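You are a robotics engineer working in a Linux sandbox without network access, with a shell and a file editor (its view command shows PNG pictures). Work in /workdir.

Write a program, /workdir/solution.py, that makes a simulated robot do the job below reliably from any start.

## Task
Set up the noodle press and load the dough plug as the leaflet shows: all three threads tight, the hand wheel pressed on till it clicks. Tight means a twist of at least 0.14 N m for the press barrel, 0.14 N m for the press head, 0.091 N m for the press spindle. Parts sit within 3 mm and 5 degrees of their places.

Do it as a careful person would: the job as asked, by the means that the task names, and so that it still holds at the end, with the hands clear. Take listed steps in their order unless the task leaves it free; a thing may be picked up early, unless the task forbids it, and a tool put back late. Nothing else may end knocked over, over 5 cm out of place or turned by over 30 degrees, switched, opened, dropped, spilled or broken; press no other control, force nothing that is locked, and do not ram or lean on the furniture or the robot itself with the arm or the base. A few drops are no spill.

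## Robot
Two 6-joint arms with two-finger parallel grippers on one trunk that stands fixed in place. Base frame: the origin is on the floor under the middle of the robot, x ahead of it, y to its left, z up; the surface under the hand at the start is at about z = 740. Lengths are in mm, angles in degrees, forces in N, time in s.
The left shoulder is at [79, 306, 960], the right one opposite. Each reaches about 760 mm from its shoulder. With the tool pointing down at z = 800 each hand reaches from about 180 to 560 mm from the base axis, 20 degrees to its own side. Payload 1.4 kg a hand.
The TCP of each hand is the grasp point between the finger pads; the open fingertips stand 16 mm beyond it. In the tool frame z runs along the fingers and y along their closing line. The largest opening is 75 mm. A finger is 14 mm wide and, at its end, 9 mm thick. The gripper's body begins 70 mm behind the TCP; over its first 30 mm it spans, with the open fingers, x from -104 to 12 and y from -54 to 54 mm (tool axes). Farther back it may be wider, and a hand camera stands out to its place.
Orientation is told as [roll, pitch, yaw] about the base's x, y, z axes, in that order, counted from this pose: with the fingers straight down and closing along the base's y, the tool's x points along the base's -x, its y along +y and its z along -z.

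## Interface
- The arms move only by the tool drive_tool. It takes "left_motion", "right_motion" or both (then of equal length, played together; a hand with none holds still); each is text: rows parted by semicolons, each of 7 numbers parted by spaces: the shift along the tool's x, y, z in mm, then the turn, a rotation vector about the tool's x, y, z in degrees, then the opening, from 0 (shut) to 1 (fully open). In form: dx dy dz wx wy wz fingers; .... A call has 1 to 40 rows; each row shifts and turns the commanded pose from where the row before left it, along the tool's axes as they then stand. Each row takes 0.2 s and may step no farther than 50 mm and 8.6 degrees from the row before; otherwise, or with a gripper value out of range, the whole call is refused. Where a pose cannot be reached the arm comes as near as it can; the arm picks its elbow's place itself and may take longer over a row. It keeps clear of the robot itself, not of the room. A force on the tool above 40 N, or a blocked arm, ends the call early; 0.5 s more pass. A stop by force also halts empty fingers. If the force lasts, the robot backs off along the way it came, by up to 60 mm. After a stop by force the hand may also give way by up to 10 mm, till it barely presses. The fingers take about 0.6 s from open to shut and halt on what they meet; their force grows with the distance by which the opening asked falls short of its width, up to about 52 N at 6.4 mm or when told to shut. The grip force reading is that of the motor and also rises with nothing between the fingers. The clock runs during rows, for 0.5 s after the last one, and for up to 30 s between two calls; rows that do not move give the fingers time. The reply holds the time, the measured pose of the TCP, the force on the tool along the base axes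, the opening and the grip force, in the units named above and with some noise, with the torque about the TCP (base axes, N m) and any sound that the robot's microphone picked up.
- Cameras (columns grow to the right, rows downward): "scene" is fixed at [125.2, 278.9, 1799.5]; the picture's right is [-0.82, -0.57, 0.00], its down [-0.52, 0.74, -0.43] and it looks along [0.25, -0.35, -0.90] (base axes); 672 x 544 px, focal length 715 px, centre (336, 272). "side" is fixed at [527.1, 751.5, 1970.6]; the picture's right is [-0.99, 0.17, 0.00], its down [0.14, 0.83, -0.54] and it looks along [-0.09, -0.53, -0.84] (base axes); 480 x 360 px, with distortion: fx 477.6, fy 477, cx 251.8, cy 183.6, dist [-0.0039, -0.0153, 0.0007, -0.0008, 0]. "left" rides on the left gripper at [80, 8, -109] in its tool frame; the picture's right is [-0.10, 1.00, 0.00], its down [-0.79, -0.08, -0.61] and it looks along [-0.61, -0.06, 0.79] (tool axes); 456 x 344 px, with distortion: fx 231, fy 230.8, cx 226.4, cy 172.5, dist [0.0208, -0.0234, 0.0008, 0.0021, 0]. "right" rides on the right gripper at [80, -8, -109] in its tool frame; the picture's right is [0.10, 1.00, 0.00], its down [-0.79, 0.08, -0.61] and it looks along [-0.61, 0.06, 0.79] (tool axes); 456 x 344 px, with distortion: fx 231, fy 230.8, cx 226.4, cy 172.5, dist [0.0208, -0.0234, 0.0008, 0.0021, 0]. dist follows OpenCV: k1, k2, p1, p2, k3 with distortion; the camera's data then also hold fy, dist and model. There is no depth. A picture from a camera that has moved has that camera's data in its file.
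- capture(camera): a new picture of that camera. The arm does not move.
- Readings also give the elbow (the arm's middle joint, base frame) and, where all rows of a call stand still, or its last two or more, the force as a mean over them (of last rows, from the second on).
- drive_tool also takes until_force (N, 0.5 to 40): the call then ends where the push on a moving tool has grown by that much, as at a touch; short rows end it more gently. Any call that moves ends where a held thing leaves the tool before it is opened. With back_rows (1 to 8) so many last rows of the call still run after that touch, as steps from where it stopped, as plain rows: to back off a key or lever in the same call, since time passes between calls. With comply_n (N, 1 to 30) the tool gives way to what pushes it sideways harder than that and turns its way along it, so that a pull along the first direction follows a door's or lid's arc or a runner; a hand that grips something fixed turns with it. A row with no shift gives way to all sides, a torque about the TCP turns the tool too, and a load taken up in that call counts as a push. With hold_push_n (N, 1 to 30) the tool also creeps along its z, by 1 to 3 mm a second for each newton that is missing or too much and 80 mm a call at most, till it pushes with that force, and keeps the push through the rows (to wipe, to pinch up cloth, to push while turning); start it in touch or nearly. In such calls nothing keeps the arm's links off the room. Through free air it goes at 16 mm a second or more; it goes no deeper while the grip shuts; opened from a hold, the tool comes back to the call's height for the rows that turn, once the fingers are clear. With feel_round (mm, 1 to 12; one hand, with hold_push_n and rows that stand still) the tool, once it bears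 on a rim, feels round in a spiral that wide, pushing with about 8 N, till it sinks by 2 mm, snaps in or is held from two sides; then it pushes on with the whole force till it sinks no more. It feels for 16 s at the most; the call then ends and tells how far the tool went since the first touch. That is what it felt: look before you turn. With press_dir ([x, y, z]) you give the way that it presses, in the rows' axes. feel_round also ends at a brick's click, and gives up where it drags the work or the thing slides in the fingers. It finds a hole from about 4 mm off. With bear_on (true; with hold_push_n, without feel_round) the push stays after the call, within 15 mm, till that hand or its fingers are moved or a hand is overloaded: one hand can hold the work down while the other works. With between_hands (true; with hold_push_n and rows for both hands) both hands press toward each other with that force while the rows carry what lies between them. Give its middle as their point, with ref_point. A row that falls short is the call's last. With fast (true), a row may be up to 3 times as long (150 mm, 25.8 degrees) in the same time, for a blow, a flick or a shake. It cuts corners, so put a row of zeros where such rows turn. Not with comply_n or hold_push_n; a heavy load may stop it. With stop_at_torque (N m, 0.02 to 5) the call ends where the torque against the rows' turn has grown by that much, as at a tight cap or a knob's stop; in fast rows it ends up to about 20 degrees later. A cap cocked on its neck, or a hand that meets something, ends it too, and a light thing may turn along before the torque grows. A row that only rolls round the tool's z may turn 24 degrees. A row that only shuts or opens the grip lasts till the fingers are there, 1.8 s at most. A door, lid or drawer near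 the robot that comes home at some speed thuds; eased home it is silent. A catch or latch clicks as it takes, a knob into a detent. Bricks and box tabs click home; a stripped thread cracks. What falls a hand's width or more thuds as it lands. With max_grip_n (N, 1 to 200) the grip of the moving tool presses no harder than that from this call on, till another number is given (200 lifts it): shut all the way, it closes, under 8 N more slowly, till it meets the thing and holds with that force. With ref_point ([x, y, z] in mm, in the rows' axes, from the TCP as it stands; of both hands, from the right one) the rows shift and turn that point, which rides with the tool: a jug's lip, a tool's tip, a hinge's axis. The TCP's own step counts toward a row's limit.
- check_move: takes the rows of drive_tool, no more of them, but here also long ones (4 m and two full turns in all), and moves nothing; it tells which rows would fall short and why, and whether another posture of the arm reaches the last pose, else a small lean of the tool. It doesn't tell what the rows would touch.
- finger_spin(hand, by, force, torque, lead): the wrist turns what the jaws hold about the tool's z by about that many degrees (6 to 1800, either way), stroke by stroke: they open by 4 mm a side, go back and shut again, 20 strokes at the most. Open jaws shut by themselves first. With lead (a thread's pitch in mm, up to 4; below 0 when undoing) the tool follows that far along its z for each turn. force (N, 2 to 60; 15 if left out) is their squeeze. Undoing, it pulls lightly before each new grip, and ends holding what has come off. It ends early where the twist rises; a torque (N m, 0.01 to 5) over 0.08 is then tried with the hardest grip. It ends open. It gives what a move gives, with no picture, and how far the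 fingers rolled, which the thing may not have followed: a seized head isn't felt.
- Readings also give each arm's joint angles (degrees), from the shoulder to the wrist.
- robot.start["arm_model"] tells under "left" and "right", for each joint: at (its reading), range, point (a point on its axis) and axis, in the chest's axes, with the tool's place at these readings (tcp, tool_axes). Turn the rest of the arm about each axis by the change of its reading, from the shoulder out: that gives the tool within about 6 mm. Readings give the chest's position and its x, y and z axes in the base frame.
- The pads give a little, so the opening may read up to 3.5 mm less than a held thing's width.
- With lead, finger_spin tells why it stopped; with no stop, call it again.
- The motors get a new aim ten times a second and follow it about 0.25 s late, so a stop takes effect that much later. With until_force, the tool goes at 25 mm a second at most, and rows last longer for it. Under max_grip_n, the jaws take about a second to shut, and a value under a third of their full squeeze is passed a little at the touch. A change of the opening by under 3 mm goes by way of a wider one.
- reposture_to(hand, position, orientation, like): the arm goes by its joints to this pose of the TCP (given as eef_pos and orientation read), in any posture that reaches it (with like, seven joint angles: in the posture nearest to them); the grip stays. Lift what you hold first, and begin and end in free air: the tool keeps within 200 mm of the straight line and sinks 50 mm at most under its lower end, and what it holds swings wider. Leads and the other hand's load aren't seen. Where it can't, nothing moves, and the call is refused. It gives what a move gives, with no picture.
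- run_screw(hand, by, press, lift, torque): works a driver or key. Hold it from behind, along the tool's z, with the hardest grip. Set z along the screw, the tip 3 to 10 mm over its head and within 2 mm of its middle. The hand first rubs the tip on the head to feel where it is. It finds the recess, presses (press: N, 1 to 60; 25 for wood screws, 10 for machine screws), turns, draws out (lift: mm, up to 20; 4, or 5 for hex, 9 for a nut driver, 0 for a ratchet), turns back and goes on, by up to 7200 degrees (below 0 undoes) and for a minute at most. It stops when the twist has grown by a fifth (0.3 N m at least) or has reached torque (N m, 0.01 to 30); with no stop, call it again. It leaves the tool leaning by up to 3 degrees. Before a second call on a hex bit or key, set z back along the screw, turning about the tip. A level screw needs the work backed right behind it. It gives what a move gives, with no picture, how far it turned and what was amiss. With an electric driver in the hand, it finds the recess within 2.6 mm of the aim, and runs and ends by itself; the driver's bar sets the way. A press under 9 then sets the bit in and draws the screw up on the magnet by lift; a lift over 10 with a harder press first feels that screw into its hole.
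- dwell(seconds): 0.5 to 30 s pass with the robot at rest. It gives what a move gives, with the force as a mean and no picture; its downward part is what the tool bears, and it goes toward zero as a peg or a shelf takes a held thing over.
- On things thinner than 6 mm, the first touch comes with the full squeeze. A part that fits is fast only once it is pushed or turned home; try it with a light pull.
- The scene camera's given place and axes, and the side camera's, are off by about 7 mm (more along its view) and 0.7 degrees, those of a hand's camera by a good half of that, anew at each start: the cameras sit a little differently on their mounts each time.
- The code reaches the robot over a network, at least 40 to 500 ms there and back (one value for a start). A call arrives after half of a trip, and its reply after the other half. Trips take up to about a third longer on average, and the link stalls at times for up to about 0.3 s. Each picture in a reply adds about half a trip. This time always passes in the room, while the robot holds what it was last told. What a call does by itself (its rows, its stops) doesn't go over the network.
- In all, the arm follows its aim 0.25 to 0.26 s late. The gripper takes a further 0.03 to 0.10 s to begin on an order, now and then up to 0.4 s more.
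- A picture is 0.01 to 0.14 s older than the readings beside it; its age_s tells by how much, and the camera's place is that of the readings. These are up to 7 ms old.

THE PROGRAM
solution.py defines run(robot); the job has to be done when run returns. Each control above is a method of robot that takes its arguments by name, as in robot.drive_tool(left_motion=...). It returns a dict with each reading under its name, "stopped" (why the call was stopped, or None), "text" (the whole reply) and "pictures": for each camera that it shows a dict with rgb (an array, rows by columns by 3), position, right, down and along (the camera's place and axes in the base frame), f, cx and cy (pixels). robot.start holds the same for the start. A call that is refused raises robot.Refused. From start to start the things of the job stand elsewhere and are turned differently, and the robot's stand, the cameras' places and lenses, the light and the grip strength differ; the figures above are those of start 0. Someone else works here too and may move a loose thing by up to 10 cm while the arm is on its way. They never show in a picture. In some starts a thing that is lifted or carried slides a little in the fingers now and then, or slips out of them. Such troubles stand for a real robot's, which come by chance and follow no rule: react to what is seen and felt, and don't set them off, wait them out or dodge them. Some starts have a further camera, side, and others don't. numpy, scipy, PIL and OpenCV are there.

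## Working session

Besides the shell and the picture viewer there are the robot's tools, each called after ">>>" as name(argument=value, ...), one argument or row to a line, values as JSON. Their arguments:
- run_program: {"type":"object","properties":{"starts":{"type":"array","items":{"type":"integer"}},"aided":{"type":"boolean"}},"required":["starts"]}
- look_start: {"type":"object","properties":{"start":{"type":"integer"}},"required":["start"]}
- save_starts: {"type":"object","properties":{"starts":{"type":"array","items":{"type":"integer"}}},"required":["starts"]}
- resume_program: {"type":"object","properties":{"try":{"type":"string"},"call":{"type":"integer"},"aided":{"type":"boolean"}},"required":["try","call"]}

Start 0 reads:
t: 0.0
left_eef_pos: [302.1, 391.0, 955.9]
left_orientation: [0.6, 0.3, -0.1]
left_contact_force: [-0.5, -1.1, -1.1]
left_torque: [0.01, 0.01, 0.01]
left_grip_width: 74.9
left_grasp_force: 0.2
left_joint angles: [-17.3, 6.4, 0.0, 103.3, 70.4, 90.7, -17.4]
left_elbow: [108.5, 313.2, 1224.0]
right_eef_pos: [363.8, -295.5, 958.7]
right_orientation: [0.2, 0.2, -0.1]
right_contact_force: [-0.5, 0.0, -0.7]
right_torque: [0.01, -0.02, 0.01]
right_grip_width: 75.0
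right_grasp_force: 0.1
right_joint angles: [0.6, 17.0, 0.0, 89.9, 73.4, 89.8, 0.7]
right_elbow: [155.6, -300.8, 1211.0]
chest position: [0.1, 0.0, 960.0]
chest axes: [[1.0, -0.0002, 0.0], [0.0002, 1.0, 0.0], [0.0, 0.0, 1.0]]
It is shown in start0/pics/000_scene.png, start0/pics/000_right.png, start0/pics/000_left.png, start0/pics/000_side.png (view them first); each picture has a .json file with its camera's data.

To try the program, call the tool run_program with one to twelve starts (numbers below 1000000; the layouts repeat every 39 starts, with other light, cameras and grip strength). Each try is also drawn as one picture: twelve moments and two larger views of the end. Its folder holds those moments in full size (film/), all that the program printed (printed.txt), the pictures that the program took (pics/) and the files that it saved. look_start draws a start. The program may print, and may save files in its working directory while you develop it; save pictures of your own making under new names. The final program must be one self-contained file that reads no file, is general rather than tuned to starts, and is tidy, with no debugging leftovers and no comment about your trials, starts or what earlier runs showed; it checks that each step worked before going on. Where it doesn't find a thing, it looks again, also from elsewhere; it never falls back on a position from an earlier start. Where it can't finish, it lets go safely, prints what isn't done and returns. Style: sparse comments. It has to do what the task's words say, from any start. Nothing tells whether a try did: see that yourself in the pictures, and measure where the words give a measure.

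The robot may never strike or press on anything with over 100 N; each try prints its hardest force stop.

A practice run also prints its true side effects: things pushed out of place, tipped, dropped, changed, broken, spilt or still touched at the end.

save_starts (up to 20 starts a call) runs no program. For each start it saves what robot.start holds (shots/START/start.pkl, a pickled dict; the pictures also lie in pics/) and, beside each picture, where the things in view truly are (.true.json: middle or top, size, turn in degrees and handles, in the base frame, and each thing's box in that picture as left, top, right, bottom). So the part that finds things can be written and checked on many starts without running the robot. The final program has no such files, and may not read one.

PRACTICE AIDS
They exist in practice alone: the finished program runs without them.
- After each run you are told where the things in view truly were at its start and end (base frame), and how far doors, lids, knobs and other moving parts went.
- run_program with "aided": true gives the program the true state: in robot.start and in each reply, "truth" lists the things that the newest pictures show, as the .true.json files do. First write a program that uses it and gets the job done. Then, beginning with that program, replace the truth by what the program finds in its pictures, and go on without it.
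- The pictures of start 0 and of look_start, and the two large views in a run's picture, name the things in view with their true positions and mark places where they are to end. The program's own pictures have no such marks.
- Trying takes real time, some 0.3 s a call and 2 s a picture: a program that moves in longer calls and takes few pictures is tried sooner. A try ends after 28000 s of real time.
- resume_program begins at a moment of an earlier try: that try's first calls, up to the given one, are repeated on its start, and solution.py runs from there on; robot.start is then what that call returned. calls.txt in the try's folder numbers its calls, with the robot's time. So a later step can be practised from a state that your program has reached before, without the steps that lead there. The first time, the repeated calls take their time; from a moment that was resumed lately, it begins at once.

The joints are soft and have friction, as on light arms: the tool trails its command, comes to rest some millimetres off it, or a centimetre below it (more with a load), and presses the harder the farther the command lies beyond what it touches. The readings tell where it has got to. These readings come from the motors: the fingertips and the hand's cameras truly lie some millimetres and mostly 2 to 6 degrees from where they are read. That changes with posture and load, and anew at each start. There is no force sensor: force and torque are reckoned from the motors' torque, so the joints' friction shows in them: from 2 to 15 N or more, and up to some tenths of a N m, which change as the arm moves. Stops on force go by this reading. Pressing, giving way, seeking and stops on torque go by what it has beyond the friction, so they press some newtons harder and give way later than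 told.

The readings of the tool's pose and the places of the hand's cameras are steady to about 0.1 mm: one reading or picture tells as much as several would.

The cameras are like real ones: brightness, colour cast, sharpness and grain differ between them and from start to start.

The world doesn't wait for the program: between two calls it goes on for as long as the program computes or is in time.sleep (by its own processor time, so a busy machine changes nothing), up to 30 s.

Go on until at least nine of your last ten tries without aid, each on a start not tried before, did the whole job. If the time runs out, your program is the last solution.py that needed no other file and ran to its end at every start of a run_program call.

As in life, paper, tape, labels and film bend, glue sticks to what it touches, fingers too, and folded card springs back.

```bash
cd /workdir; ls -laR . | head -50; nproc; free -g; python3 -c "import cv2, scipy, numpy; print(cv2.__version__, scipy.__version__, numpy.__version__)"; pip list 2>/dev/null
```

```text
.:
total 16
drwxr-xr-x  4 agent agent 4096 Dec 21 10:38 .
drwxr-xr-x 22 root  root  4096 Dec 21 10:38 ..
drwxr-xr-x  2 agent agent 4096 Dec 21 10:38 pics
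drwxr-xr-x  3 agent agent 4096 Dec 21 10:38 start0

./pics:
total 8
drwxr-xr-x 2 agent agent 4096 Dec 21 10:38 .
drwxr-xr-x 4 agent agent 4096 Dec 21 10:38 ..

./start0:
total 12
drwxr-xr-x 3 agent agent 4096 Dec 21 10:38 .
drwxr-xr-x 4 agent agent 4096 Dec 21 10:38 ..
drwxr-xr-x 2 agent agent 4096 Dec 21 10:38 pics

./start0/pics:
total 1120
drwxr-xr-x 2 agent agent   4096 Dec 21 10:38 .
drwxr-xr-x 3 agent agent   4096 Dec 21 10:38 ..
-rw-r--r-- 1 agent agent    274 Jan  1  1970 000_left.json
-rw-r--r-- 1 agent agent 198511 Jan  1  1970 000_left.png
-rw-r--r-- 1 agent agent    275 Jan  1  1970 000_right.json
-rw-r--r-- 1 agent agent 199511 Jan  1  1970 000_right.png
-rw-r--r-- 1 agent agent    197 Jan  1  1970 000_scene.json
-rw-r--r-- 1 agent agent 486166 Jan  1  1970 000_scene.png
-rw-r--r-- 1 agent agent    276 Jan  1  1970 000_side.json
-rw-r--r-- 1 agent agent 230786 Jan  1  1970 000_side.png
2
               total        used        free      shared  buff/cache   available
Mem:               3           0           3           0           0           3
Swap:              0           0           0
4.12.0 1.16.1 2.3.5
```

View /workdir/start0/pics/000_scene.png

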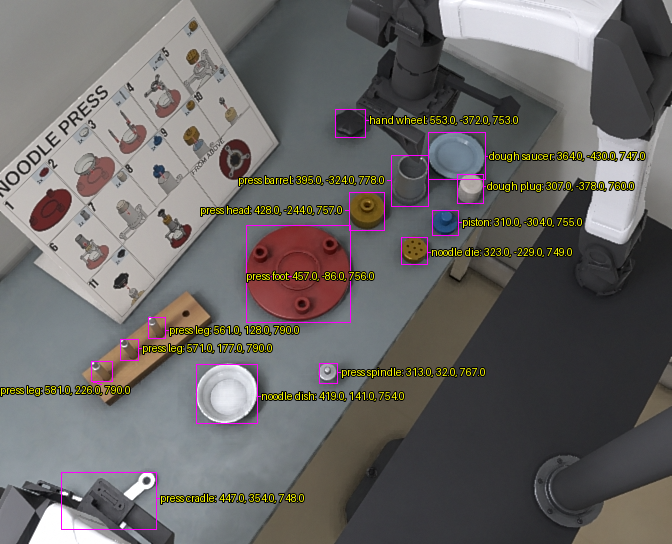

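View /workdir/start0/pics/000_right.png

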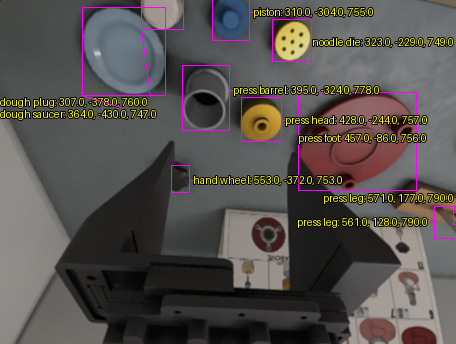

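View /workdir/start0/pics/000_left.png

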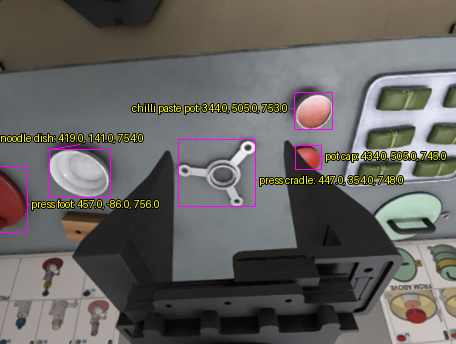

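View /workdir/start0/pics/000_side.png

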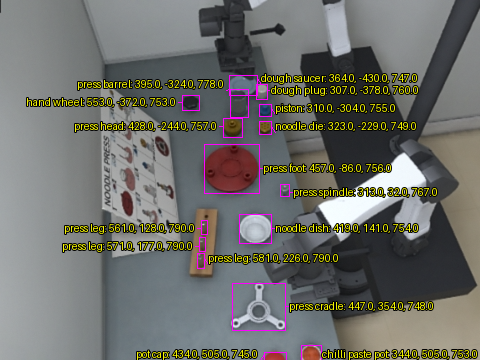

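>>> save_starts(
  starts=[0,1,2,3,4,5,6,7,8,9,10,11,12,13,14,15,16,17,18,19],
)

```text
shots/0: start.pkl, pics/000_scene.true.json, pics/000_right.true.json, pics/000_left.true.json, pics/000_side.true.json
shots/1: start.pkl, pics/000_scene.true.json, pics/000_right.true.json, pics/000_left.true.json, pics/000_side.true.json
shots/2: start.pkl, pics/000_scene.true.json, pics/000_right.true.json, pics/000_left.true.json, pics/000_side.true.json
shots/3: start.pkl, pics/000_scene.true.json, pics/000_right.true.json, pics/000_left.true.json, pics/000_side.true.json
shots/4: start.pkl, pics/000_scene.true.json, pics/000_right.true.json, pics/000_left.true.json, pics/000_side.true.json
shots/5: start.pkl, pics/000_scene.true.json, pics/000_right.true.json, pics/000_left.true.json, pics/000_side.true.json
shots/6: start.pkl, pics/000_scene.true.json, pics/000_right.true.json, pics/000_left.true.json, pics/000_side.true.json
shots/7: start.pkl, pics/000_scene.true.json, pics/000_right.true.json, pics/000_left.true.json, pics/000_side.true.json
shots/8: start.pkl, pics/000_scene.true.json, pics/000_right.true.json, pics/000_left.true.json, pics/000_side.true.json
shots/9: start.pkl, pics/000_scene.true.json, pics/000_right.true.json, pics/000_left.true.json, pics/000_side.true.json
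shots/10: start.pkl, pics/000_scene.true.json, pics/000_right.true.json, pics/000_left.true.json, pics/000_side.true.json
shots/11: start.pkl, pics/000_scene.true.json, pics/000_right.true.json, pics/000_left.true.json, pics/000_side.true.json
shots/12: start.pkl, pics/000_scene.true.json, pics/000_right.true.json, pics/000_left.true.json, pics/000_side.true.json
shots/13: start.pkl, pics/000_scene.true.json, pics/000_right.true.json, pics/000_left.true.json, pics/000_side.true.json
shots/14: start.pkl, pics/000_scene.true.json, pics/000_right.true.json, pics/000_left.true.json, pics/000_side.true.json
shots/15: start.pkl, pics/000_scene.true.json, pics/000_right.true.json, pics/000_left.true.json, pics/000_side.true.json
shots/16: start.pkl, pics/000_scene.true.json, pics/000_right.true.json, pics/000_left.true.json, pics/000_side.true.json
shots/17: start.pkl, pics/000_scene.true.json, pics/000_right.true.json, pics/000_left.true.json, pics/000_side.true.json
shots/18: start.pkl, pics/000_scene.true.json, pics/000_right.true.json, pics/000_left.true.json, pics/000_side.true.json
shots/19: start.pkl, pics/000_scene.true.json, pics/000_right.true.json, pics/000_left.true.json, pics/000_side.true.json
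```

>>> save_starts(
  starts=[20,21,22,23,24,25,26,27,28,29,30,31,32,33,34,35,36,37,38],
)

```text
shots/20: start.pkl, pics/000_scene.true.json, pics/000_right.true.json, pics/000_left.true.json, pics/000_side.true.json
shots/21: start.pkl, pics/000_scene.true.json, pics/000_right.true.json, pics/000_left.true.json, pics/000_side.true.json
shots/22: start.pkl, pics/000_scene.true.json, pics/000_right.true.json, pics/000_left.true.json, pics/000_side.true.json
shots/23: start.pkl, pics/000_scene.true.json, pics/000_right.true.json, pics/000_left.true.json, pics/000_side.true.json
shots/24: start.pkl, pics/000_scene.true.json, pics/000_right.true.json, pics/000_left.true.json, pics/000_side.true.json
shots/25: start.pkl, pics/000_scene.true.json, pics/000_right.true.json, pics/000_left.true.json, pics/000_side.true.json
shots/26: start.pkl, pics/000_scene.true.json, pics/000_right.true.json, pics/000_left.true.json, pics/000_side.true.json
shots/27: start.pkl, pics/000_scene.true.json, pics/000_right.true.json, pics/000_left.true.json, pics/000_side.true.json
shots/28: start.pkl, pics/000_scene.true.json, pics/000_right.true.json, pics/000_left.true.json, pics/000_side.true.json
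shots/29: start.pkl, pics/000_scene.true.json, pics/000_right.true.json, pics/000_left.true.json, pics/000_side.true.json
shots/30: start.pkl, pics/000_scene.true.json, pics/000_right.true.json, pics/000_left.true.json, pics/000_side.true.json
shots/31: start.pkl, pics/000_scene.true.json, pics/000_right.true.json, pics/000_left.true.json, pics/000_side.true.json
shots/32: start.pkl, pics/000_scene.true.json, pics/000_right.true.json, pics/000_left.true.json, pics/000_side.true.json
shots/33: start.pkl, pics/000_scene.true.json, pics/000_right.true.json, pics/000_left.true.json, pics/000_side.true.json
shots/34: start.pkl, pics/000_scene.true.json, pics/000_right.true.json, pics/000_left.true.json, pics/000_side.true.json
shots/35: start.pkl, pics/000_scene.true.json, pics/000_right.true.json, pics/000_left.true.json, pics/000_side.true.json
shots/36: start.pkl, pics/000_scene.true.json, pics/000_right.true.json, pics/000_left.true.json, pics/000_side.true.json
shots/37: start.pkl, pics/000_scene.true.json, pics/000_right.true.json, pics/000_left.true.json, pics/000_side.true.json
shots/38: start.pkl, pics/000_scene.true.json, pics/000_right.true.json, pics/000_left.true.json, pics/000_side.true.json
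```

```bash
cd /workdir; cat start0/pics/*.json; ls -R shots | head -40
```

```text
{"position": [222.5, 397.9, 1065.7], "right": [0.0991, 0.995, 0.0099], "down": [0.7911, -0.0848, 0.6058], "along": [0.6037, -0.0522, -0.7955], "f": 231.0, "cx": 226.4, "cy": 172.5, "fy": 230.8, "dist": [0.0208, -0.0234, 0.0008, 0.0021, 0], "model": "radial", "age_s": 0.101}{"position": [284.3, -302.9, 1068.8], "right": [-0.0952, 0.9954, 0.0034], "down": [0.7902, 0.0734, 0.6085], "along": [0.6055, 0.0607, -0.7935], "f": 231.0, "cx": 226.4, "cy": 172.5, "fy": 230.8, "dist": [0.0208, -0.0234, 0.0008, 0.0021, 0], "model": "radial", "age_s": 0.126}{"position": [125.2, 278.9, 1799.5], "right": [-0.8183, -0.5748, 0.0], "down": [-0.5195, 0.7396, -0.4279], "along": [0.2459, -0.3501, -0.9038], "f": 715.0, "cx": 336.0, "cy": 272.0, "age_s": 0.131}{"position": [527.1, 751.5, 1970.6], "right": [-0.9853, 0.1706, 0.0], "down": [0.1435, 0.8288, -0.5408], "along": [-0.0922, -0.5329, -0.8412], "f": 477.6, "cx": 251.8, "cy": 183.6, "fy": 477.0, "dist": [-0.0039, -0.0153, 0.0007, -0.0008, 0], "model": "radial", "age_s": 0.126}shots:
0
1
10
11
12
13
14
15
16
17
18
19
2
20
21
22
23
24
25
26
27
28
29
3
30
31
32
33
34
35
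36
37
38
4
5
6
7
8
9
```

```bash
cd /workdir; ls -R shots/0; cat shots/0/pics/000_scene.true.json; echo; cat shots/0/pics/000_left.true.json; python3 -c "
import pickle
d=pickle.load(open('shots/0/start.pkl','rb'))
for k,v in d.items():
    if k!='pictures': print(k, v)
    else:
        for c,p in v.items(): print(c,{a:(b if a!='rgb' else b.shape) for a,b in p.items()})
"
```

```text
shots/0:
pics
start.pkl

shots/0/pics:
000_left.json
000_left.png
000_left.true.json
000_right.json
000_right.png
000_right.true.json
000_scene.json
000_scene.png
000_scene.true.json
000_side.json
000_side.png
000_side.true.json
{"time_s": 0.0, "things": [{"name": "press foot", "centre": [457.0, -86.0, 756.0], "size": [170.0, 170.0, 32.0], "yaw": -77.0, "tilt": 0, "foot_top_z": [740.0, 772.0], "box": [246, 225, 350, 322]}, {"name": "noodle dish", "centre": [419.0, 141.0, 754.0], "size": [90.0, 88.0, 29.0], "yaw": -158.0, "tilt": 0, "foot_top_z": [740.0, 769.0], "box": [196, 364, 257, 423]}, {"name": "press leg", "centre": [581.0, 226.0, 790.0], "size": [12.0, 12.0, 89.0], "yaw": -102.0, "tilt": 0, "foot_top_z": [746.0, 835.0], "box": [91, 361, 112, 381]}, {"name": "press leg", "centre": [571.0, 177.0, 790.0], "size": [12.0, 12.0, 89.0], "yaw": -102.0, "tilt": 0, "foot_top_z": [746.0, 835.0], "box": [120, 339, 138, 360]}, {"name": "press leg", "centre": [561.0, 128.0, 790.0], "size": [12.0, 12.0, 89.0], "yaw": -102.0, "tilt": 0, "foot_top_z": [746.0, 835.0], "box": [148, 317, 165, 338]}, {"name": "press cradle", "centre": [447.0, 354.0, 748.0], "size": [138.0, 123.0, 17.0], "yaw": 168.0, "tilt": 0, "foot_top_z": [740.0, 757.0], "box": [61, 472, 156, 529]}, {"name": "noodle die", "centre": [323.0, -229.0, 749.0], "size": [42.0, 42.0, 18.0], "yaw": -102.0, "tilt": 0, "foot_top_z": [740.0, 758.0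], "box": [401, 237, 427, 264]}, {"name": "dough plug", "centre": [307.0, -378.0, 760.0], "size": [38.0, 38.0, 40.0], "yaw": 117.0, "tilt": 0, "foot_top_z": [740.0, 780.0], "box": [457, 174, 483, 203]}, {"name": "piston", "centre": [310.0, -304.0, 755.0], "size": [42.0, 42.0, 30.0], "yaw": 23.0, "tilt": 0, "foot_top_z": [740.0, 770.0], "box": [432, 210, 458, 235]}, {"name": "press barrel", "centre": [395.0, -324.0, 778.0], "size": [58.0, 58.0, 77.0], "yaw": 10.0, "tilt": 0, "foot_top_z": [740.0, 817.0], "box": [391, 155, 428, 206]}, {"name": "press head", "centre": [428.0, -244.0, 757.0], "size": [58.0, 58.0, 34.0], "yaw": 6.0, "tilt": 0, "foot_top_z": [740.0, 774.0], "box": [349, 192, 384, 230]}, {"name": "press spindle", "centre": [313.0, 32.0, 767.0], "size": [26.0, 26.0, 55.0], "yaw": 55.0, "tilt": 0, "foot_top_z": [740.0, 795.0], "box": [319, 363, 337, 383]}, {"name": "hand wheel", "centre": [553.0, -372.0, 753.0], "size": [54.0, 54.0, 27.0], "yaw": -79.0, "tilt": 0, "foot_top_z": [740.0, 767.0], "box": [335, 109, 365, 137]}, {"name": "chilli paste pot", "centre": [344.0, 505.0, 753.0], "size": [48.0, 48.0, 26.0], "yaw": -90.0, "tilt": 0, "foot_top_z": [740.0, 766.0]}, {"name": "dough saucer", "centre": [364.0, -430.0, 747.0], "size": [100.0, 100.0, 14.0], "yaw": -90.0, "tilt": 0, "foot_top_z": [740.0, 754.0], "box": [428, 132, 485, 179]}, {"name": "pot cap", "centre": [434.0, 505.0, 745.0], "size": [55.0, 55.0, 10.0], "yaw": -90.0, "tilt": 0, "foot_top_z": [740.0, 750.0]}]}
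{"time_s": 0.0, "things": [{"name": "press foot", "centre": [457.0, -86.0, 756.0], "size": [170.0, 170.0, 32.0], "yaw": -77.0, "tilt": 0, "foot_top_z": [740.0, 772.0], "box": [-7, 166, 27, 232]}, {"name": "noodle dish", "centre": [419.0, 141.0, 754.0], "size": [90.0, 88.0, 29.0], "yaw": -158.0, "tilt": 0, "foot_top_z": [740.0, 769.0], "box": [49, 149, 110, 197]}, {"name": "press leg", "centre": [581.0, 226.0, 790.0], "size": [12.0, 12.0, 89.0], "yaw": -102.0, "tilt": 0, "foot_top_z": [746.0, 835.0]}, {"name": "press leg", "centre": [571.0, 177.0, 790.0], "size": [12.0, 12.0, 89.0], "yaw": -102.0, "tilt": 0, "foot_top_z": [746.0, 835.0]}, {"name": "press leg", "centre": [561.0, 128.0, 790.0], "size": [12.0, 12.0, 89.0], "yaw": -102.0, "tilt": 0, "foot_top_z": [746.0, 835.0]}, {"name": "press cradle", "centre": [447.0, 354.0, 748.0], "size": [138.0, 123.0, 17.0], "yaw": 168.0, "tilt": 0, "foot_top_z": [740.0, 757.0], "box": [178, 139, 255, 206]}, {"name": "noodle die", "centre": [323.0, -229.0, 749.0], "size": [42.0, 42.0, 18.0], "yaw": -102.0, "tilt": 0, "foot_top_z": [740.0, 758.0]}, {"name": "dough plug", "centre": [307.0, -378.0, 760.0], "size": [38.0, 38.0, 40.0], "yaw": 117.0, "tilt": 0, "foot_top_z": [740.0, 780.0]}, {"name": "piston", "centre": [310.0, -304.0, 755.0], "size": [42.0, 42.0, 30.0], "yaw": 23.0, "tilt": 0, "foot_top_z": [740.0, 770.0]}, {"name": "press barrel", "centre": [395.0, -324.0, 778.0], "size": [58.0, 58.0, 77.0], "yaw": 10.0, "tilt": 0, "foot_top_z": [740.0, 817.0]}, {"name": "press head", "centre": [428.0, -244.0, 757.0], "size": [58.0, 58.0, 34.0], "yaw": 6.0, "tilt": 0, "foot_top_z": [740.0, 774.0]}, {"name": "press spindle", "centre": [313.0, 32.0, 767.0], "size": [26.0, 26.0, 55.0], "yaw": 55.0, "tilt": 0, "foot_top_z": [740.0, 795.0]}, {"name":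 "hand wheel", "centre": [553.0, -372.0, 753.0], "size": [54.0, 54.0, 27.0], "yaw": -79.0, "tilt": 0, "foot_top_z": [740.0, 767.0]}, {"name": "chilli paste pot", "centre": [344.0, 505.0, 753.0], "size": [48.0, 48.0, 26.0], "yaw": -90.0, "tilt": 0, "foot_top_z": [740.0, 766.0], "box": [294, 92, 332, 129]}, {"name": "dough saucer", "centre": [364.0, -430.0, 747.0], "size": [100.0, 100.0, 14.0], "yaw": -90.0, "tilt": 0, "foot_top_z": [740.0, 754.0]}, {"name": "pot cap", "centre": [434.0, 505.0, 745.0], "size": [55.0, 55.0, 10.0], "yaw": -90.0, "tilt": 0, "foot_top_z": [740.0, 750.0], "box": [295, 145, 321, 169]}]}stopped None
text t: 0.0
left_eef_pos: [302.1, 391.0, 955.9]
left_orientation: [0.6, 0.3, -0.1]
left_contact_force: [-0.5, -1.1, -1.1]
left_torque: [0.01, 0.01, 0.01]
left_grip_width: 74.9
left_grasp_force: 0.2
left_joint angles: [-17.3, 6.4, 0.0, 103.3, 70.4, 90.7, -17.4]
left_elbow: [108.5, 313.2, 1224.0]
right_eef_pos: [363.8, -295.5, 958.7]
right_orientation: [0.2, 0.2, -0.1]
right_contact_force: [-0.5, 0.0, -0.7]
right_torque: [0.01, -0.02, 0.01]
right_grip_width: 75.0
right_grasp_force: 0.1
right_joint angles: [0.6, 17.0, 0.0, 89.9, 73.4, 89.8, 0.7]
right_elbow: [155.6, -300.8, 1211.0]
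chest position: [0.1, 0.0, 960.0]
chest axes: [[1.0, -0.0002, 0.0], [0.0002, 1.0, 0.0], [0.0, 0.0, 1.0]]
t 0.0
left_eef_pos [302.1, 391.0, 955.9]
left_orientation [0.6, 0.3, -0.1]
left_contact_force [-0.5, -1.1, -1.1]
left_torque [0.01, 0.01, 0.01]
left_grip_width 74.9
left_grasp_force 0.2
left_joint angles [-17.3, 6.4, 0.0, 103.3, 70.4, 90.7, -17.4]
left_elbow [108.5, 313.2, 1224.0]
right_eef_pos [363.8, -295.5, 958.7]
right_orientation [0.2, 0.2, -0.1]
right_contact_force [-0.5, 0.0, -0.7]
right_torque [0.01, -0.02, 0.01]
right_grip_width 75.0
right_grasp_force 0.1
right_joint angles [0.6, 17.0, 0.0, 89.9, 73.4, 89.8, 0.7]
right_elbow [155.6, -300.8, 1211.0]
chest position [0.1, 0.0, 960.0]
chest axes [[1.0, -0.0002, 0.0], [0.0002, 1.0, 0.0], [0.0, 0.0, 1.0]]
scene {'position': array([ 125.2,  278.9, 1799.5]), 'right': array([-0.8183, -0.5748,  0.    ]), 'down': array([-0.5195,  0.7396, -0.4279]), 'along': array([ 0.2459, -0.3501, -0.9038]), 'f': 715.0, 'cx': 336.0, 'cy': 272.0, 'age_s': 0.131, 'rgb': (544, 672, 3)}
right {'position': array([ 284.3, -302.9, 1068.8]), 'right': array([-0.0952,  0.9954,  0.0034]), 'down': array([0.7902, 0.0734, 0.6085]), 'along': array([ 0.6055,  0.0607, -0.7935]), 'f': 231.0, 'cx': 226.4, 'cy': 172.5, 'fy': 230.8, 'dist': array([ 0.0208, -0.0234,  0.0008,  0.0021,  0.    ]), 'model': 'radial', 'age_s': 0.126, 'rgb': (344, 456, 3)}
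left {'position': array([ 222.5,  397.9, 1065.7]), 'right': array([0.0991, 0.995 , 0.0099]), 'down': array([ 0.7911, -0.0848,  0.6058]), 'along': array([ 0.6037, -0.0522, -0.7955]), 'f': 231.0, 'cx': 226.4, 'cy': 172.5, 'fy': 230.8, 'dist': array([ 0.0208, -0.0234,  0.0008,  0.0021,  0.    ]), 'model': 'radial', 'age_s': 0.101, 'rgb': (344, 456, 3)}
side {'position': array([ 527.1,  751.5, 1970.6]), 'right': array([-0.9853,  0.1706,  0.    ]), 'down': array([ 0.1435,  0.8288, -0.5408]), 'along': array([-0.0922, -0.5329, -0.8412]), 'f': 477.6, 'cx': 251.8, 'cy': 183.6, 'fy': 477.0, 'dist': array([-0.0039, -0.0153,  0.0007, -0.0008,  0.    ]), 'model': 'radial', 'age_s': 0.126, 'rgb': (360, 480, 3)}
arm_model {'left': {'at': [-17.28, 6.45, 0.0, 103.33, 70.36, 90.71, -17.35], 'range': [[-148.0, 173.0], [-88.0, 118.0], [0.0, 0.0], [2.0, 175.0], [-88.0, 88.0], [2.0, 178.0], [-118.0, 118.0]], 'point': [[60.0, 300.0, -40.9], [79.1, 305.9, 0.0], [79.1, 305.9, 0.0], [107.4, 314.7, 262.3], [346.9, 389.2, 235.9], [384.5, 400.9, 161.8], [346.6, 389.6, 126.6]], 'axis': [[0.0, 0.0, -1.0], [-0.2971, 0.9549, 0.0], [0.0, 0.0, 0.0], [-0.2971, 0.9549, 0.0], [-0.2971, 0.9549, 0.0], [0.9549, 0.2971, -0.0024], [0.006, -0.0112, 0.9999]], 'slides': [False, False, False, False, False, False, False], 'tcp': [301.8, 391.1, -4.1], 'tool_axes': [[-1.0, 0.0012, 0.006], [0.0013, 0.9999, 0.0112], [-0.006, 0.0112, -0.9999]]}, 'right': {'at': [0.62, 16.96, 0.0, 89.92, 73.35, 89.77, 0.74], 'range': [[-148.0, 173.0], [-88.0, 118.0], [0.0, 0.0], [2.0, 175.0], [-88.0, 88.0], [2.0, 178.0], [-118.0, 118.0]], 'point': [[60.0, -300.0, -40.9], [80.0, -299.8, 0.0], [80.0, -299.8, 0.0], [157.0, -298.9, 252.5], [408.8, -296.2, 238.8], [448.0, -295.8, 164.6], [408.4, -296.1, 129.5]], 'axis': [[0.0, 0.0, 1.0], [-0.0109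, 0.9999, 0.0], [0.0, 0.0, 0.0], [-0.0109, 0.9999, 0.0], [-0.0109, 0.9999, 0.0], [-0.9999, -0.0109, 0.004], [-0.0041, 0.0039, -1.0]], 'slides': [False, False, False, False, False, False, False], 'tcp': [363.9, -295.5, -1.3], 'tool_axes': [[-1.0, 0.002, 0.0041], [0.002, 1.0, 0.0039], [-0.0041, 0.0039, -1.0]]}}
```

```bash
cd /workdir; mkdir -p tmp; python3 -c "
import pickle,cv2,numpy as np
d=pickle.load(open('shots/0/start.pkl','rb'))
im=d['pictures']['scene']['rgb'][:,:,::-1]
cv2.imwrite('tmp/s0.png',cv2.resize(im,None,fx=2,fy=2,interpolation=cv2.INTER_CUBIC))
cv2.imwrite('tmp/s0l.png',cv2.resize(im[0:330,0:290],None,fx=4,fy=4,interpolation=cv2.INTER_CUBIC))
ims=[]
for i in range(12):
    d=pickle.load(open(f'shots/{i}/start.pkl','rb'))
    im=d['pictures']['scene']['rgb'][:,:,::-1].copy()
    print(i,im.shape,list(d['pictures']),d['pictures']['scene']['position'],d['left_eef_pos'],d['right_eef_pos'])
    im=cv2.resize(im,(560,453))
    cv2.putText(im,str(i),(10,30),0,1,(0,255,255),2)
    ims.append(im)
cv2.imwrite('tmp/m.png',np.vstack([np.hstack(ims[i*3:i*3+3]) for i in range(4)]))
"
```

```text
0 (544, 672, 3) ['scene', 'right', 'left', 'side'] [ 125.2  278.9 1799.5] [302.1, 391.0, 955.9] [363.8, -295.5, 958.7]
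1 (544, 672, 3) ['scene', 'right', 'left', 'side'] [ 431.6 -259.9 2137.3] [308.5, 126.7, 959.9] [307.3, -130.1, 959.9]
2 (544, 672, 3) ['scene', 'right', 'left', 'side'] [ 173.6  145.2 1841.4] [283.8, 428.9, 957.1] [341.0, -197.9, 959.8]
3 (544, 672, 3) ['scene', 'right', 'left', 'side'] [ 598.8  235.1 2135.5] [315.6, 110.0, 959.7] [343.2, -195.7, 959.7]
4 (544, 672, 3) ['scene', 'right', 'left', 'side'] [ 557.6  125.4 2130.3] [305.0, 138.9, 1020.8] [352.1, -175.2, 958.5]
5 (544, 672, 3) ['scene', 'right', 'left', 'side'] [ 392.4  -62.8 2170.3] [263.9, 456.9, 998.7] [256.2, -91.5, 1010.5]
6 (544, 672, 3) ['scene', 'right', 'left', 'side'] [ 480.9 -255.2 1855.3] [313.8, 356.0, 957.1] [225.3, -322.5, 959.5]
7 (544, 672, 3) ['scene', 'right', 'left', 'side'] [  79.4  -70.6 1882.4] [298.5, 405.1, 958.2] [325.6, -222.4, 959.8]
8 (544, 672, 3) ['scene', 'right', 'left', 'side'] [ 176.1  162.7 1807.6] [318.0, 350.3, 961.7] [226.6, -321.9, 1017.0]
9 (544, 672, 3) ['scene', 'right', 'left', 'side'] [  97.3 -360.3 2170.9] [304.6, 385.1, 957.1] [357.6, -277.6, 958.8]
10 (544, 672, 3) ['scene', 'right', 'left', 'side'] [ 391.4 -158.2 1849.7] [298.5, 400.3, 956.8] [328.7, -218.3, 958.7]
11 (544, 672, 3) ['scene', 'right', 'left', 'side'] [  39.9  253.6 1771. ] [280.6, 441.2, 958.1] [341.7, -195.8, 959.5]
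```

View /workdir/tmp/s0l.png

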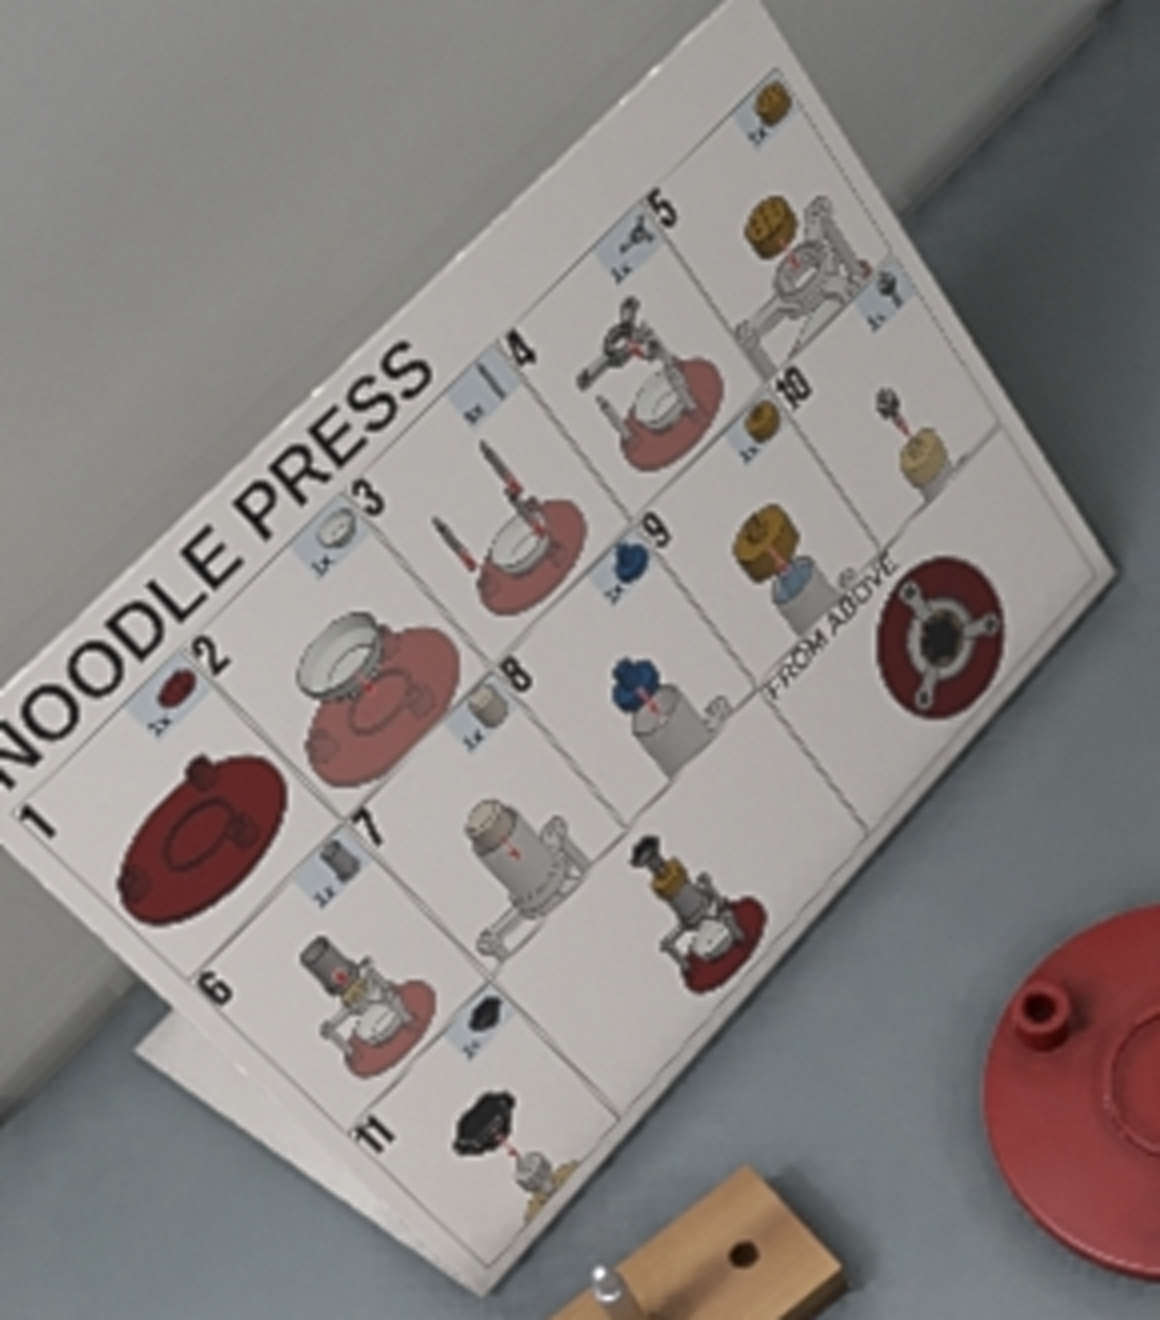

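View /workdir/tmp/m.png

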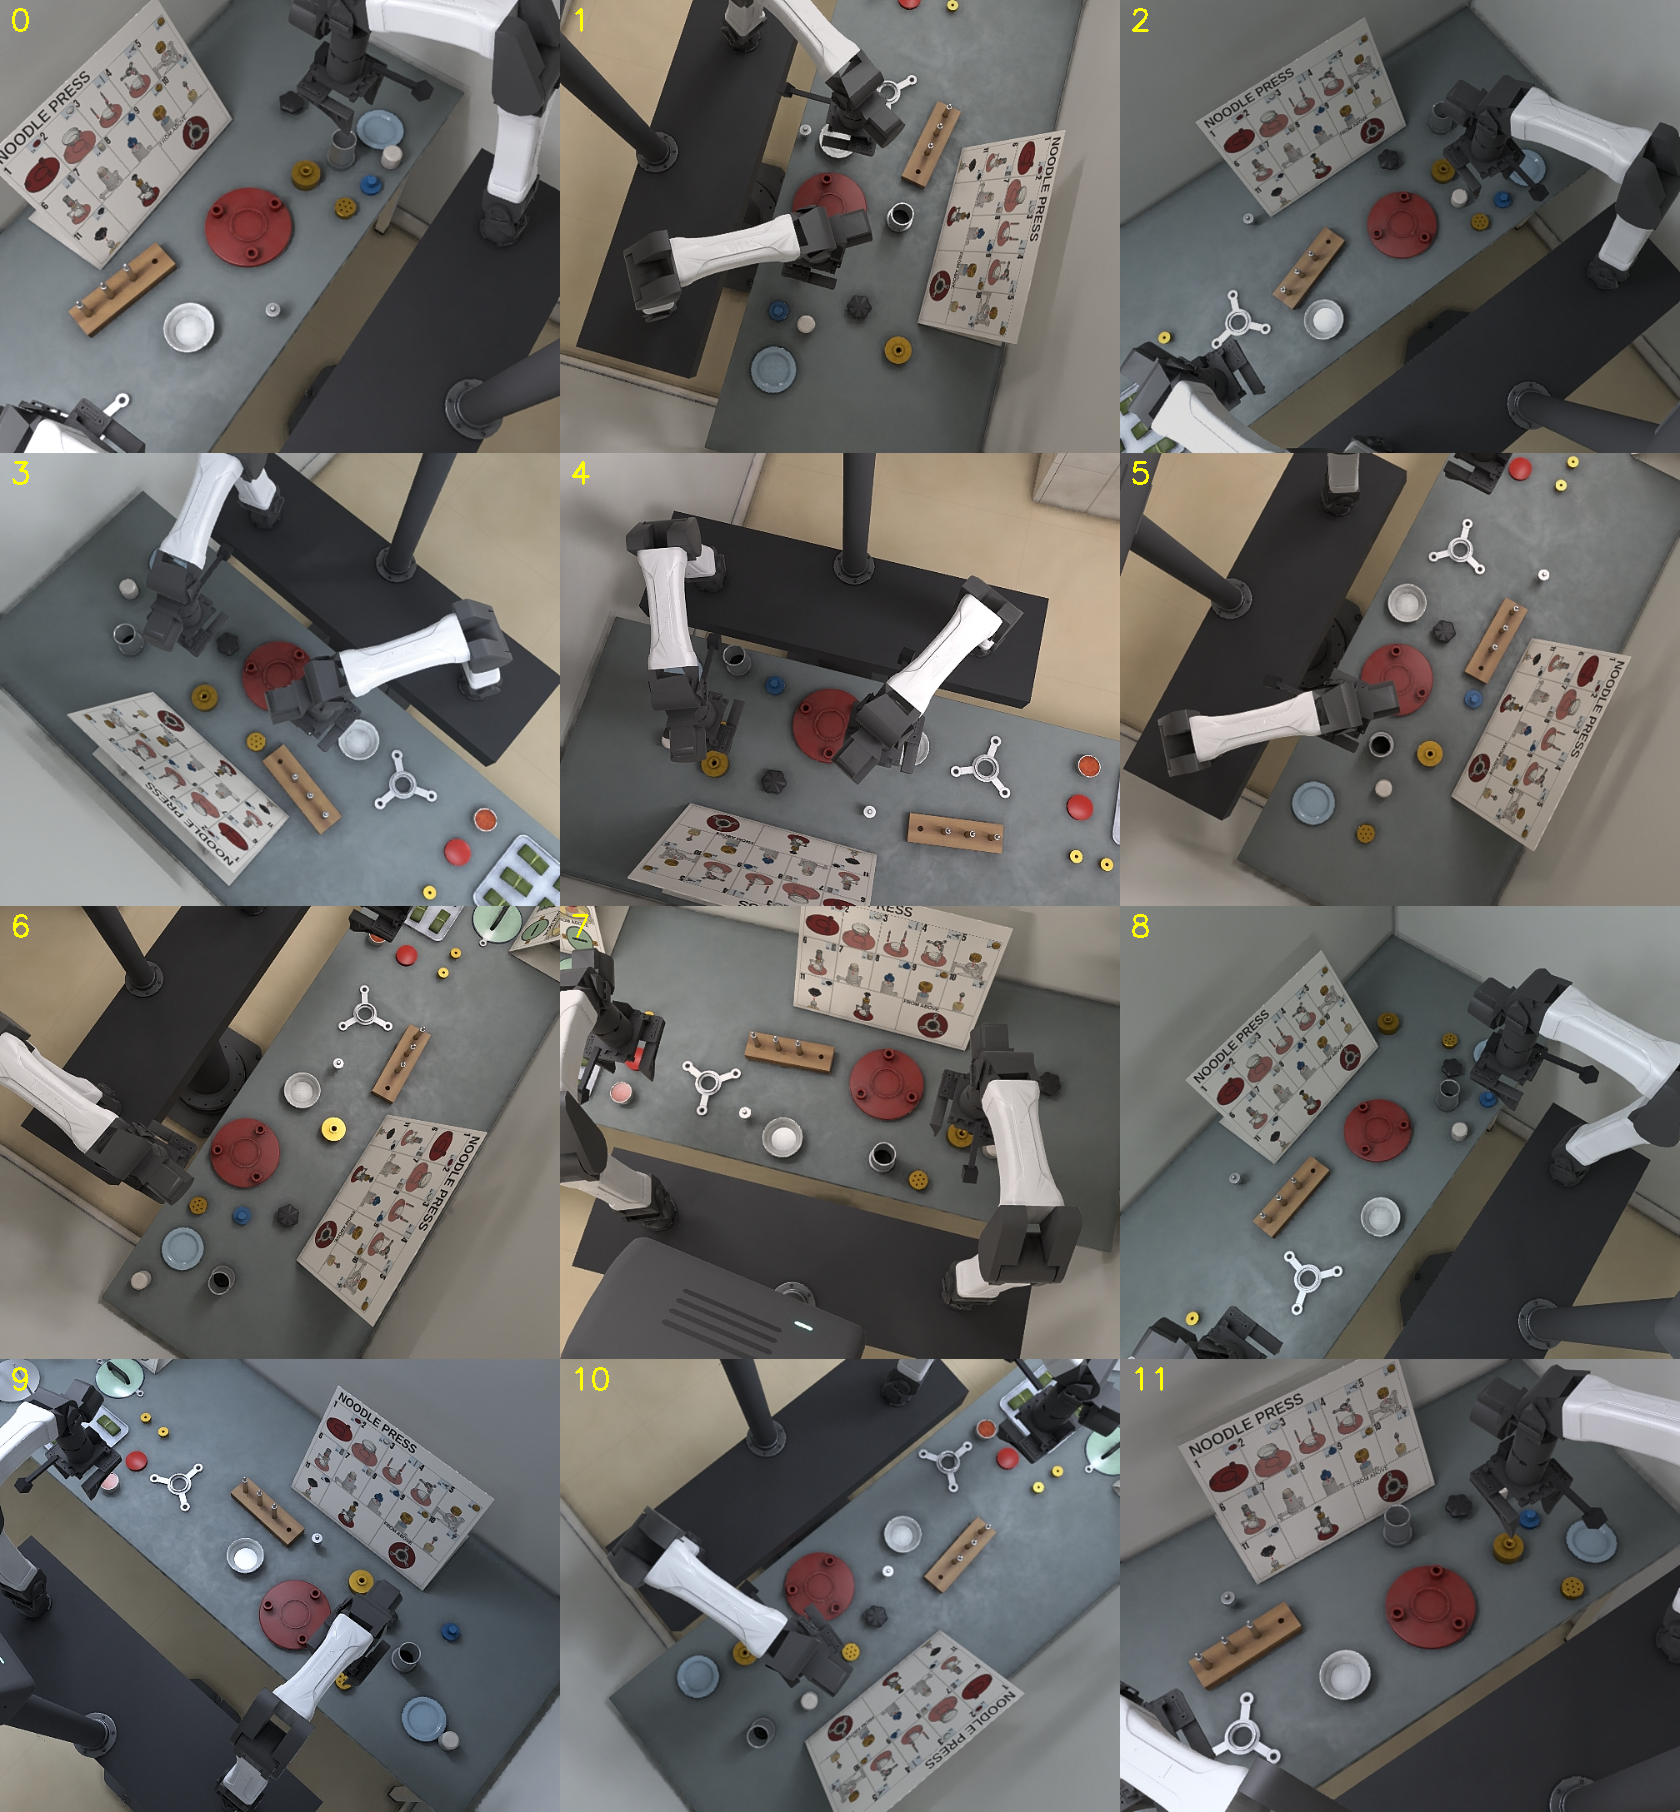

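```bash
cd /workdir; cat > tmp/stat.py <<'E'
import json,glob,pickle,numpy as np,collections
T=collections.defaultdict(list)
for i in range(39):
    d=pickle.load(open(f'shots/{i}/start.pkl','rb'))
    seen={}
    for f in glob.glob(f'shots/{i}/pics/*.true.json'):
        for t in json.load(open(f))['things']:
            seen[(t['name'],tuple(t['centre']))]=t
    s=f"{i} {'side' in d['pictures']} chest={d['chest position']} "
    for (n,c),t in seen.items():
        T[n].append(list(c)+t['size']+[t['yaw'],t['tilt']])
    for (n,c),t in seen.items():
        if n in('press foot','press cradle','noodle dish'): s+=f"{n[-6:]} {c[0]:.0f},{c[1]:.0f} y{t['yaw']:.0f}; "
    print(s,len(seen))
np.set_printoptions(suppress=True,linewidth=200)
for n,v in T.items():
    v=np.array(v);print(n,len(v),v.min(0),v.max(0))
import matplotlib
E
python3 tmp/stat.py; python3 -c "import numba"; python3 -c "import sklearn"; python3 -c "import mujoco"; which gcc g++ cc; python3 --version
```

```text
0 True chest=[0.1, 0.0, 960.0] s foot 457,-86 y-77; e dish 419,141 y-158; cradle 447,354 y168;  16
1 True chest=[0.1, 0.0, 959.9] s foot 336,0 y-99; e dish 314,160 y-90; cradle 378,311 y74;  16
2 True chest=[-0.0, -0.0, 959.9] s foot 431,-39 y-11; e dish 353,242 y88; cradle 467,424 y10;  16
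3 True chest=[0.1, 0.1, 960.0] s foot 300,-40 y88; e dish 294,192 y100; cradle 295,343 y20;  16
4 True chest=[0.1, -0.1, 959.9] s foot 295,33 y-78; e dish 299,213 y-94; cradle 308,374 y-159;  16
5 True chest=[0.1, 0.1, 960.1] s foot 354,15 y-91; e dish 293,185 y-109; cradle 334,350 y132;  16
6 True chest=[-0.1, -0.1, 960.0] s foot 363,-208 y-1; e dish 399,-4 y118; cradle 442,259 y-87;  16
7 True chest=[-0.1, 0.1, 960.1] s foot 465,-74 y160; e dish 282,121 y177; cradle 351,324 y95;  16
8 True chest=[0.1, 0.1, 960.1] s foot 483,-173 y-110; e dish 342,1 y-85; cradle 410,201 y-101;  16
9 True chest=[-0.0, 0.0, 959.9] s foot 443,-120 y-95; e dish 472,63 y144; cradle 501,312 y147;  16
10 True chest=[0.3, -0.2, 960.1] s foot 283,-118 y-92; e dish 314,119 y99; cradle 245,348 y1;  16
11 True chest=[-0.1, 0.1, 960.0] s foot 375,-32 y106; e dish 344,173 y161; cradle 355,393 y-4;  16
12 True chest=[0.0, -0.1, 960.1] s foot 323,-31 y-91; e dish 396,149 y93; cradle 333,302 y32;  16
13 True chest=[0.3, 0.1, 960.0] s foot 408,-81 y-90; e dish 313,167 y-98; cradle 319,340 y79;  16
14 True chest=[-0.0, 0.0, 960.0] s foot 393,-55 y-10; e dish 268,167 y-51; cradle 258,323 y11;  16
15 True chest=[-0.0, 0.1, 960.1] s foot 418,-74 y-90; e dish 381,127 y34; cradle 399,311 y-137;  16
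16 True chest=[-0.1, 0.0, 960.0] s foot 365,-198 y-3; e dish 381,-28 y-46; cradle 415,225 y67;  16
17 True chest=[0.0, -0.1, 960.0] s foot 328,-32 y-85; e dish 390,176 y-1; cradle 348,389 y42;  16
18 True chest=[0.0, 0.2, 959.9] s foot 523,21 y-92; e dish 488,183 y107; cradle 463,337 y163;  16
19 True chest=[0.1, 0.0, 959.9] s foot 322,-137 y-92; e dish 275,30 y-21; cradle 317,238 y-86;  16
20 True chest=[0.2, 0.1, 960.0] s foot 360,-71 y-98; e dish 380,132 y26; cradle 356,283 y-89;  16
21 True chest=[0.0, -0.0, 959.8] s foot 392,-105 y-3; e dish 385,81 y9; cradle 403,308 y42;  16
22 True chest=[0.0, -0.0, 960.0] s foot 272,-82 y-80; e dish 538,249 y70; cradle 239,267 y8;  16
23 True chest=[-0.1, -0.1, 960.1] s foot 270,-3 y-90; e dish 291,196 y168; cradle 304,412 y132;  16
24 True chest=[-0.0, 0.1, 960.1] s foot 423,-133 y-84; e dish 397,43 y-51; cradle 418,210 y159;  16
25 True chest=[0.2, 0.0, 960.1] s foot 394,-226 y78; e dish 389,-25 y163; cradle 391,167 y78;  16
26 True chest=[0.1, -0.1, 960.0] s foot 284,-39 y-92; e dish 315,148 y85; cradle 283,334 y-159;  16
27 True chest=[-0.1, -0.1, 959.8] s foot 294,-118 y-105; e dish 299,65 y-107; cradle 267,262 y-81;  16
28 True chest=[-0.1, 0.1, 960.0] s foot 332,-39 y-93; e dish 333,153 y56; cradle 346,415 y-174;  16
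29 True chest=[-0.1, 0.1, 960.1] s foot 399,33 y-89; e dish 412,225 y-145; cradle 404,388 y104;  16
30 True chest=[-0.0, 0.0, 960.1] s foot 292,-49 y-91; e dish 312,198 y-89; cradle 300,357 y-166;  16
31 True chest=[0.1, 0.0, 960.0] s foot 403,-166 y-94; e dish 357,0 y67; cradle 400,172 y91;  15
32 True chest=[-0.1, 0.0, 959.8] s foot 304,-180 y-98; e dish 241,8 y-89; cradle 273,167 y91;  16
33 True chest=[-0.0, -0.1, 960.0] s foot 380,-11 y-97; e dish 358,155 y18; cradle 290,378 y66;  16
34 True chest=[-0.0, 0.1, 960.0] s foot 354,-131 y-80; e dish 465,65 y159; cradle 448,231 y91;  16
35 True chest=[0.0, -0.0, 960.0] s foot 434,-16 y-89; e dish 448,161 y122; cradle 387,330 y6;  16
36 True chest=[0.3, 0.1, 959.9] s foot 296,-84 y-86; e dish 310,92 y-165; cradle 268,275 y68;  16
37 True chest=[-0.1, -0.1, 960.0] s foot 415,49 y-87; e dish 361,219 y-101; cradle 371,399 y114;  16
38 True chest=[0.1, -0.1, 959.9] s foot 345,-196 y-92; e dish 373,-34 y-177; cradle 351,145 y-172;  16
press foot 39 [ 270. -226.  756.  170.  170.   32. -110.    0.] [523.  49. 756. 170. 170.  32. 160.   0.]
noodle dish 39 [ 241.  -34.  754.   90.   88.   29. -177.    0.] [538. 249. 754.  90.  88.  29. 177.   0.]
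press leg 117 [ 386.   23.  790.   12.   12.   89. -110.    0.] [639. 425. 790.  12.  12.  89. -72.   0.]
press cradle 39 [ 239.  145.  748.  138.  123.   17. -174.    0.] [501. 424. 748. 138. 123.  17. 168.   0.]
noodle die 39 [ 208. -520.  749.   42.   42.   18. -176.    0.] [545. 142. 749.  42.  42.  18. 173.   0.]
dough plug 39 [ 216. -643.  760.   38.   38.   40. -166.    0.] [ 678. -125.  765.   38.   38.   40.  175.    0.]
piston 39 [ 176. -522.  755.   42.   42.   30. -171.    0.] [653.  58. 755.  42.  42.  30. 178.   0.]
press barrel 39 [ 207. -512.  778.   58.   58.   77. -174.    0.] [592.  89. 778.  58.  58.  77. 179.   0.]
press head 39 [ 219. -488.  757.   58.   58.   34. -177.    0.] [650. -44. 757.  58.  58.  34. 175.   0.]
press spindle 39 [ 215. -197.  767.   26.   26.   55. -165.    0.] [752. 435. 767.  26.  26.  55. 161.   0.]
hand wheel 39 [ 252. -432.  753.   54.   54.   27. -171.    0.] [600. 166. 753.  54.  54.  27. 174.   0.]
chilli paste pot 30 [244. 405. 753.  48.  48.  26. -90.   0.] [394. 605. 753.  48.  48.  26. -90.   0.]
dough saucer 21 [ 214. -530.  747.  100.  100.   14. -124.    0.] [ 379. -330.  747.  100.  100.   14.  -90.    0.]
pot cap 30 [334. 405. 745.  55.  55.  10. -90.   0.] [484. 605. 745.  55.  55.  10. -90.   0.]
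pin rack 9 [ 392.   48.  753.  200.   60.   26. -103.    0.] [546. 351. 753. 200.  60.  26. -83.   0.]
leaflet 8 [588. -50. 873. 420. 193. 265. -92.   0.] [692.  50. 873. 420. 193. 265. -88.   0.]
steamed leaf parcel 11 [289. 533. 753.  66.  29.  17. -93.   0.] [389. 733. 753.  66.  29.  17. -93.   0.]
thumb nut 7 [439. 410. 748.  26.  25.  16. -90.   0.] [489. 560. 748.  26.  25.  16. -90.   0.]
Python 3.13.15Traceback (most recent call last):
  File "/workdir/tmp/stat.py", line 18, in <module>
    import matplotlib
ModuleNotFoundError: No module named 'matplotlib'
Traceback (most recent call last):
  File "<string>", line 1, in <module>
    import numba
ModuleNotFoundError: No module named 'numba'
Traceback (most recent call last):
  File "<string>", line 1, in <module>
    import sklearn
ModuleNotFoundError: No module named 'sklearn'
which: no gcc in (/usr/local/sbin:/usr/local/bin:/usr/sbin:/usr/bin:/sbin:/bin)
which: no g++ in (/usr/local/sbin:/usr/local/bin:/usr/sbin:/usr/bin:/sbin:/bin)
which: no cc in (/usr/local/sbin:/usr/local/bin:/usr/sbin:/usr/bin:/sbin:/bin)
```

>>> look_start(
  start=7,
)

```text
t: 0.0
left_eef_pos: [298.5, 405.1, 958.2]
left_orientation: [0.8, -0.1, 0.0]
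left_contact_force: [-0.3, 0.0, 0.6]
left_torque: [0.0, 0.02, 0.03]
left_grip_width: 74.8
left_grasp_force: 0.0
left_joint angles: [-20.1, 6.2, 0.0, 103.0, 70.4, 90.7, -20.0]
left_elbow: [102.2, 319.7, 1223.6]
right_eef_pos: [325.6, -222.4, 959.8]
right_orientation: [0.3, 0.1, 0.0]
right_contact_force: [-0.4, -0.8, 0.5]
right_torque: [0.01, 0.01, -0.03]
right_grip_width: 74.9
right_grasp_force: 0.0
right_joint angles: [13.9, 10.5, 0.0, 97.8, 71.8, 89.7, 14.0]
right_elbow: [125.5, -283.5, 1220.4]
chest position: [-0.1, 0.1, 960.1]
chest axes: [[1.0, -0.0002, 0.0], [0.0002, 1.0, 0.0], [0.0, 0.0, 1.0]]
pictures: runs/003_start7/pics/000_scene.png, runs/003_start7/pics/000_right.png, runs/003_start7/pics/000_left.png, runs/003_start7/pics/000_side.png
```

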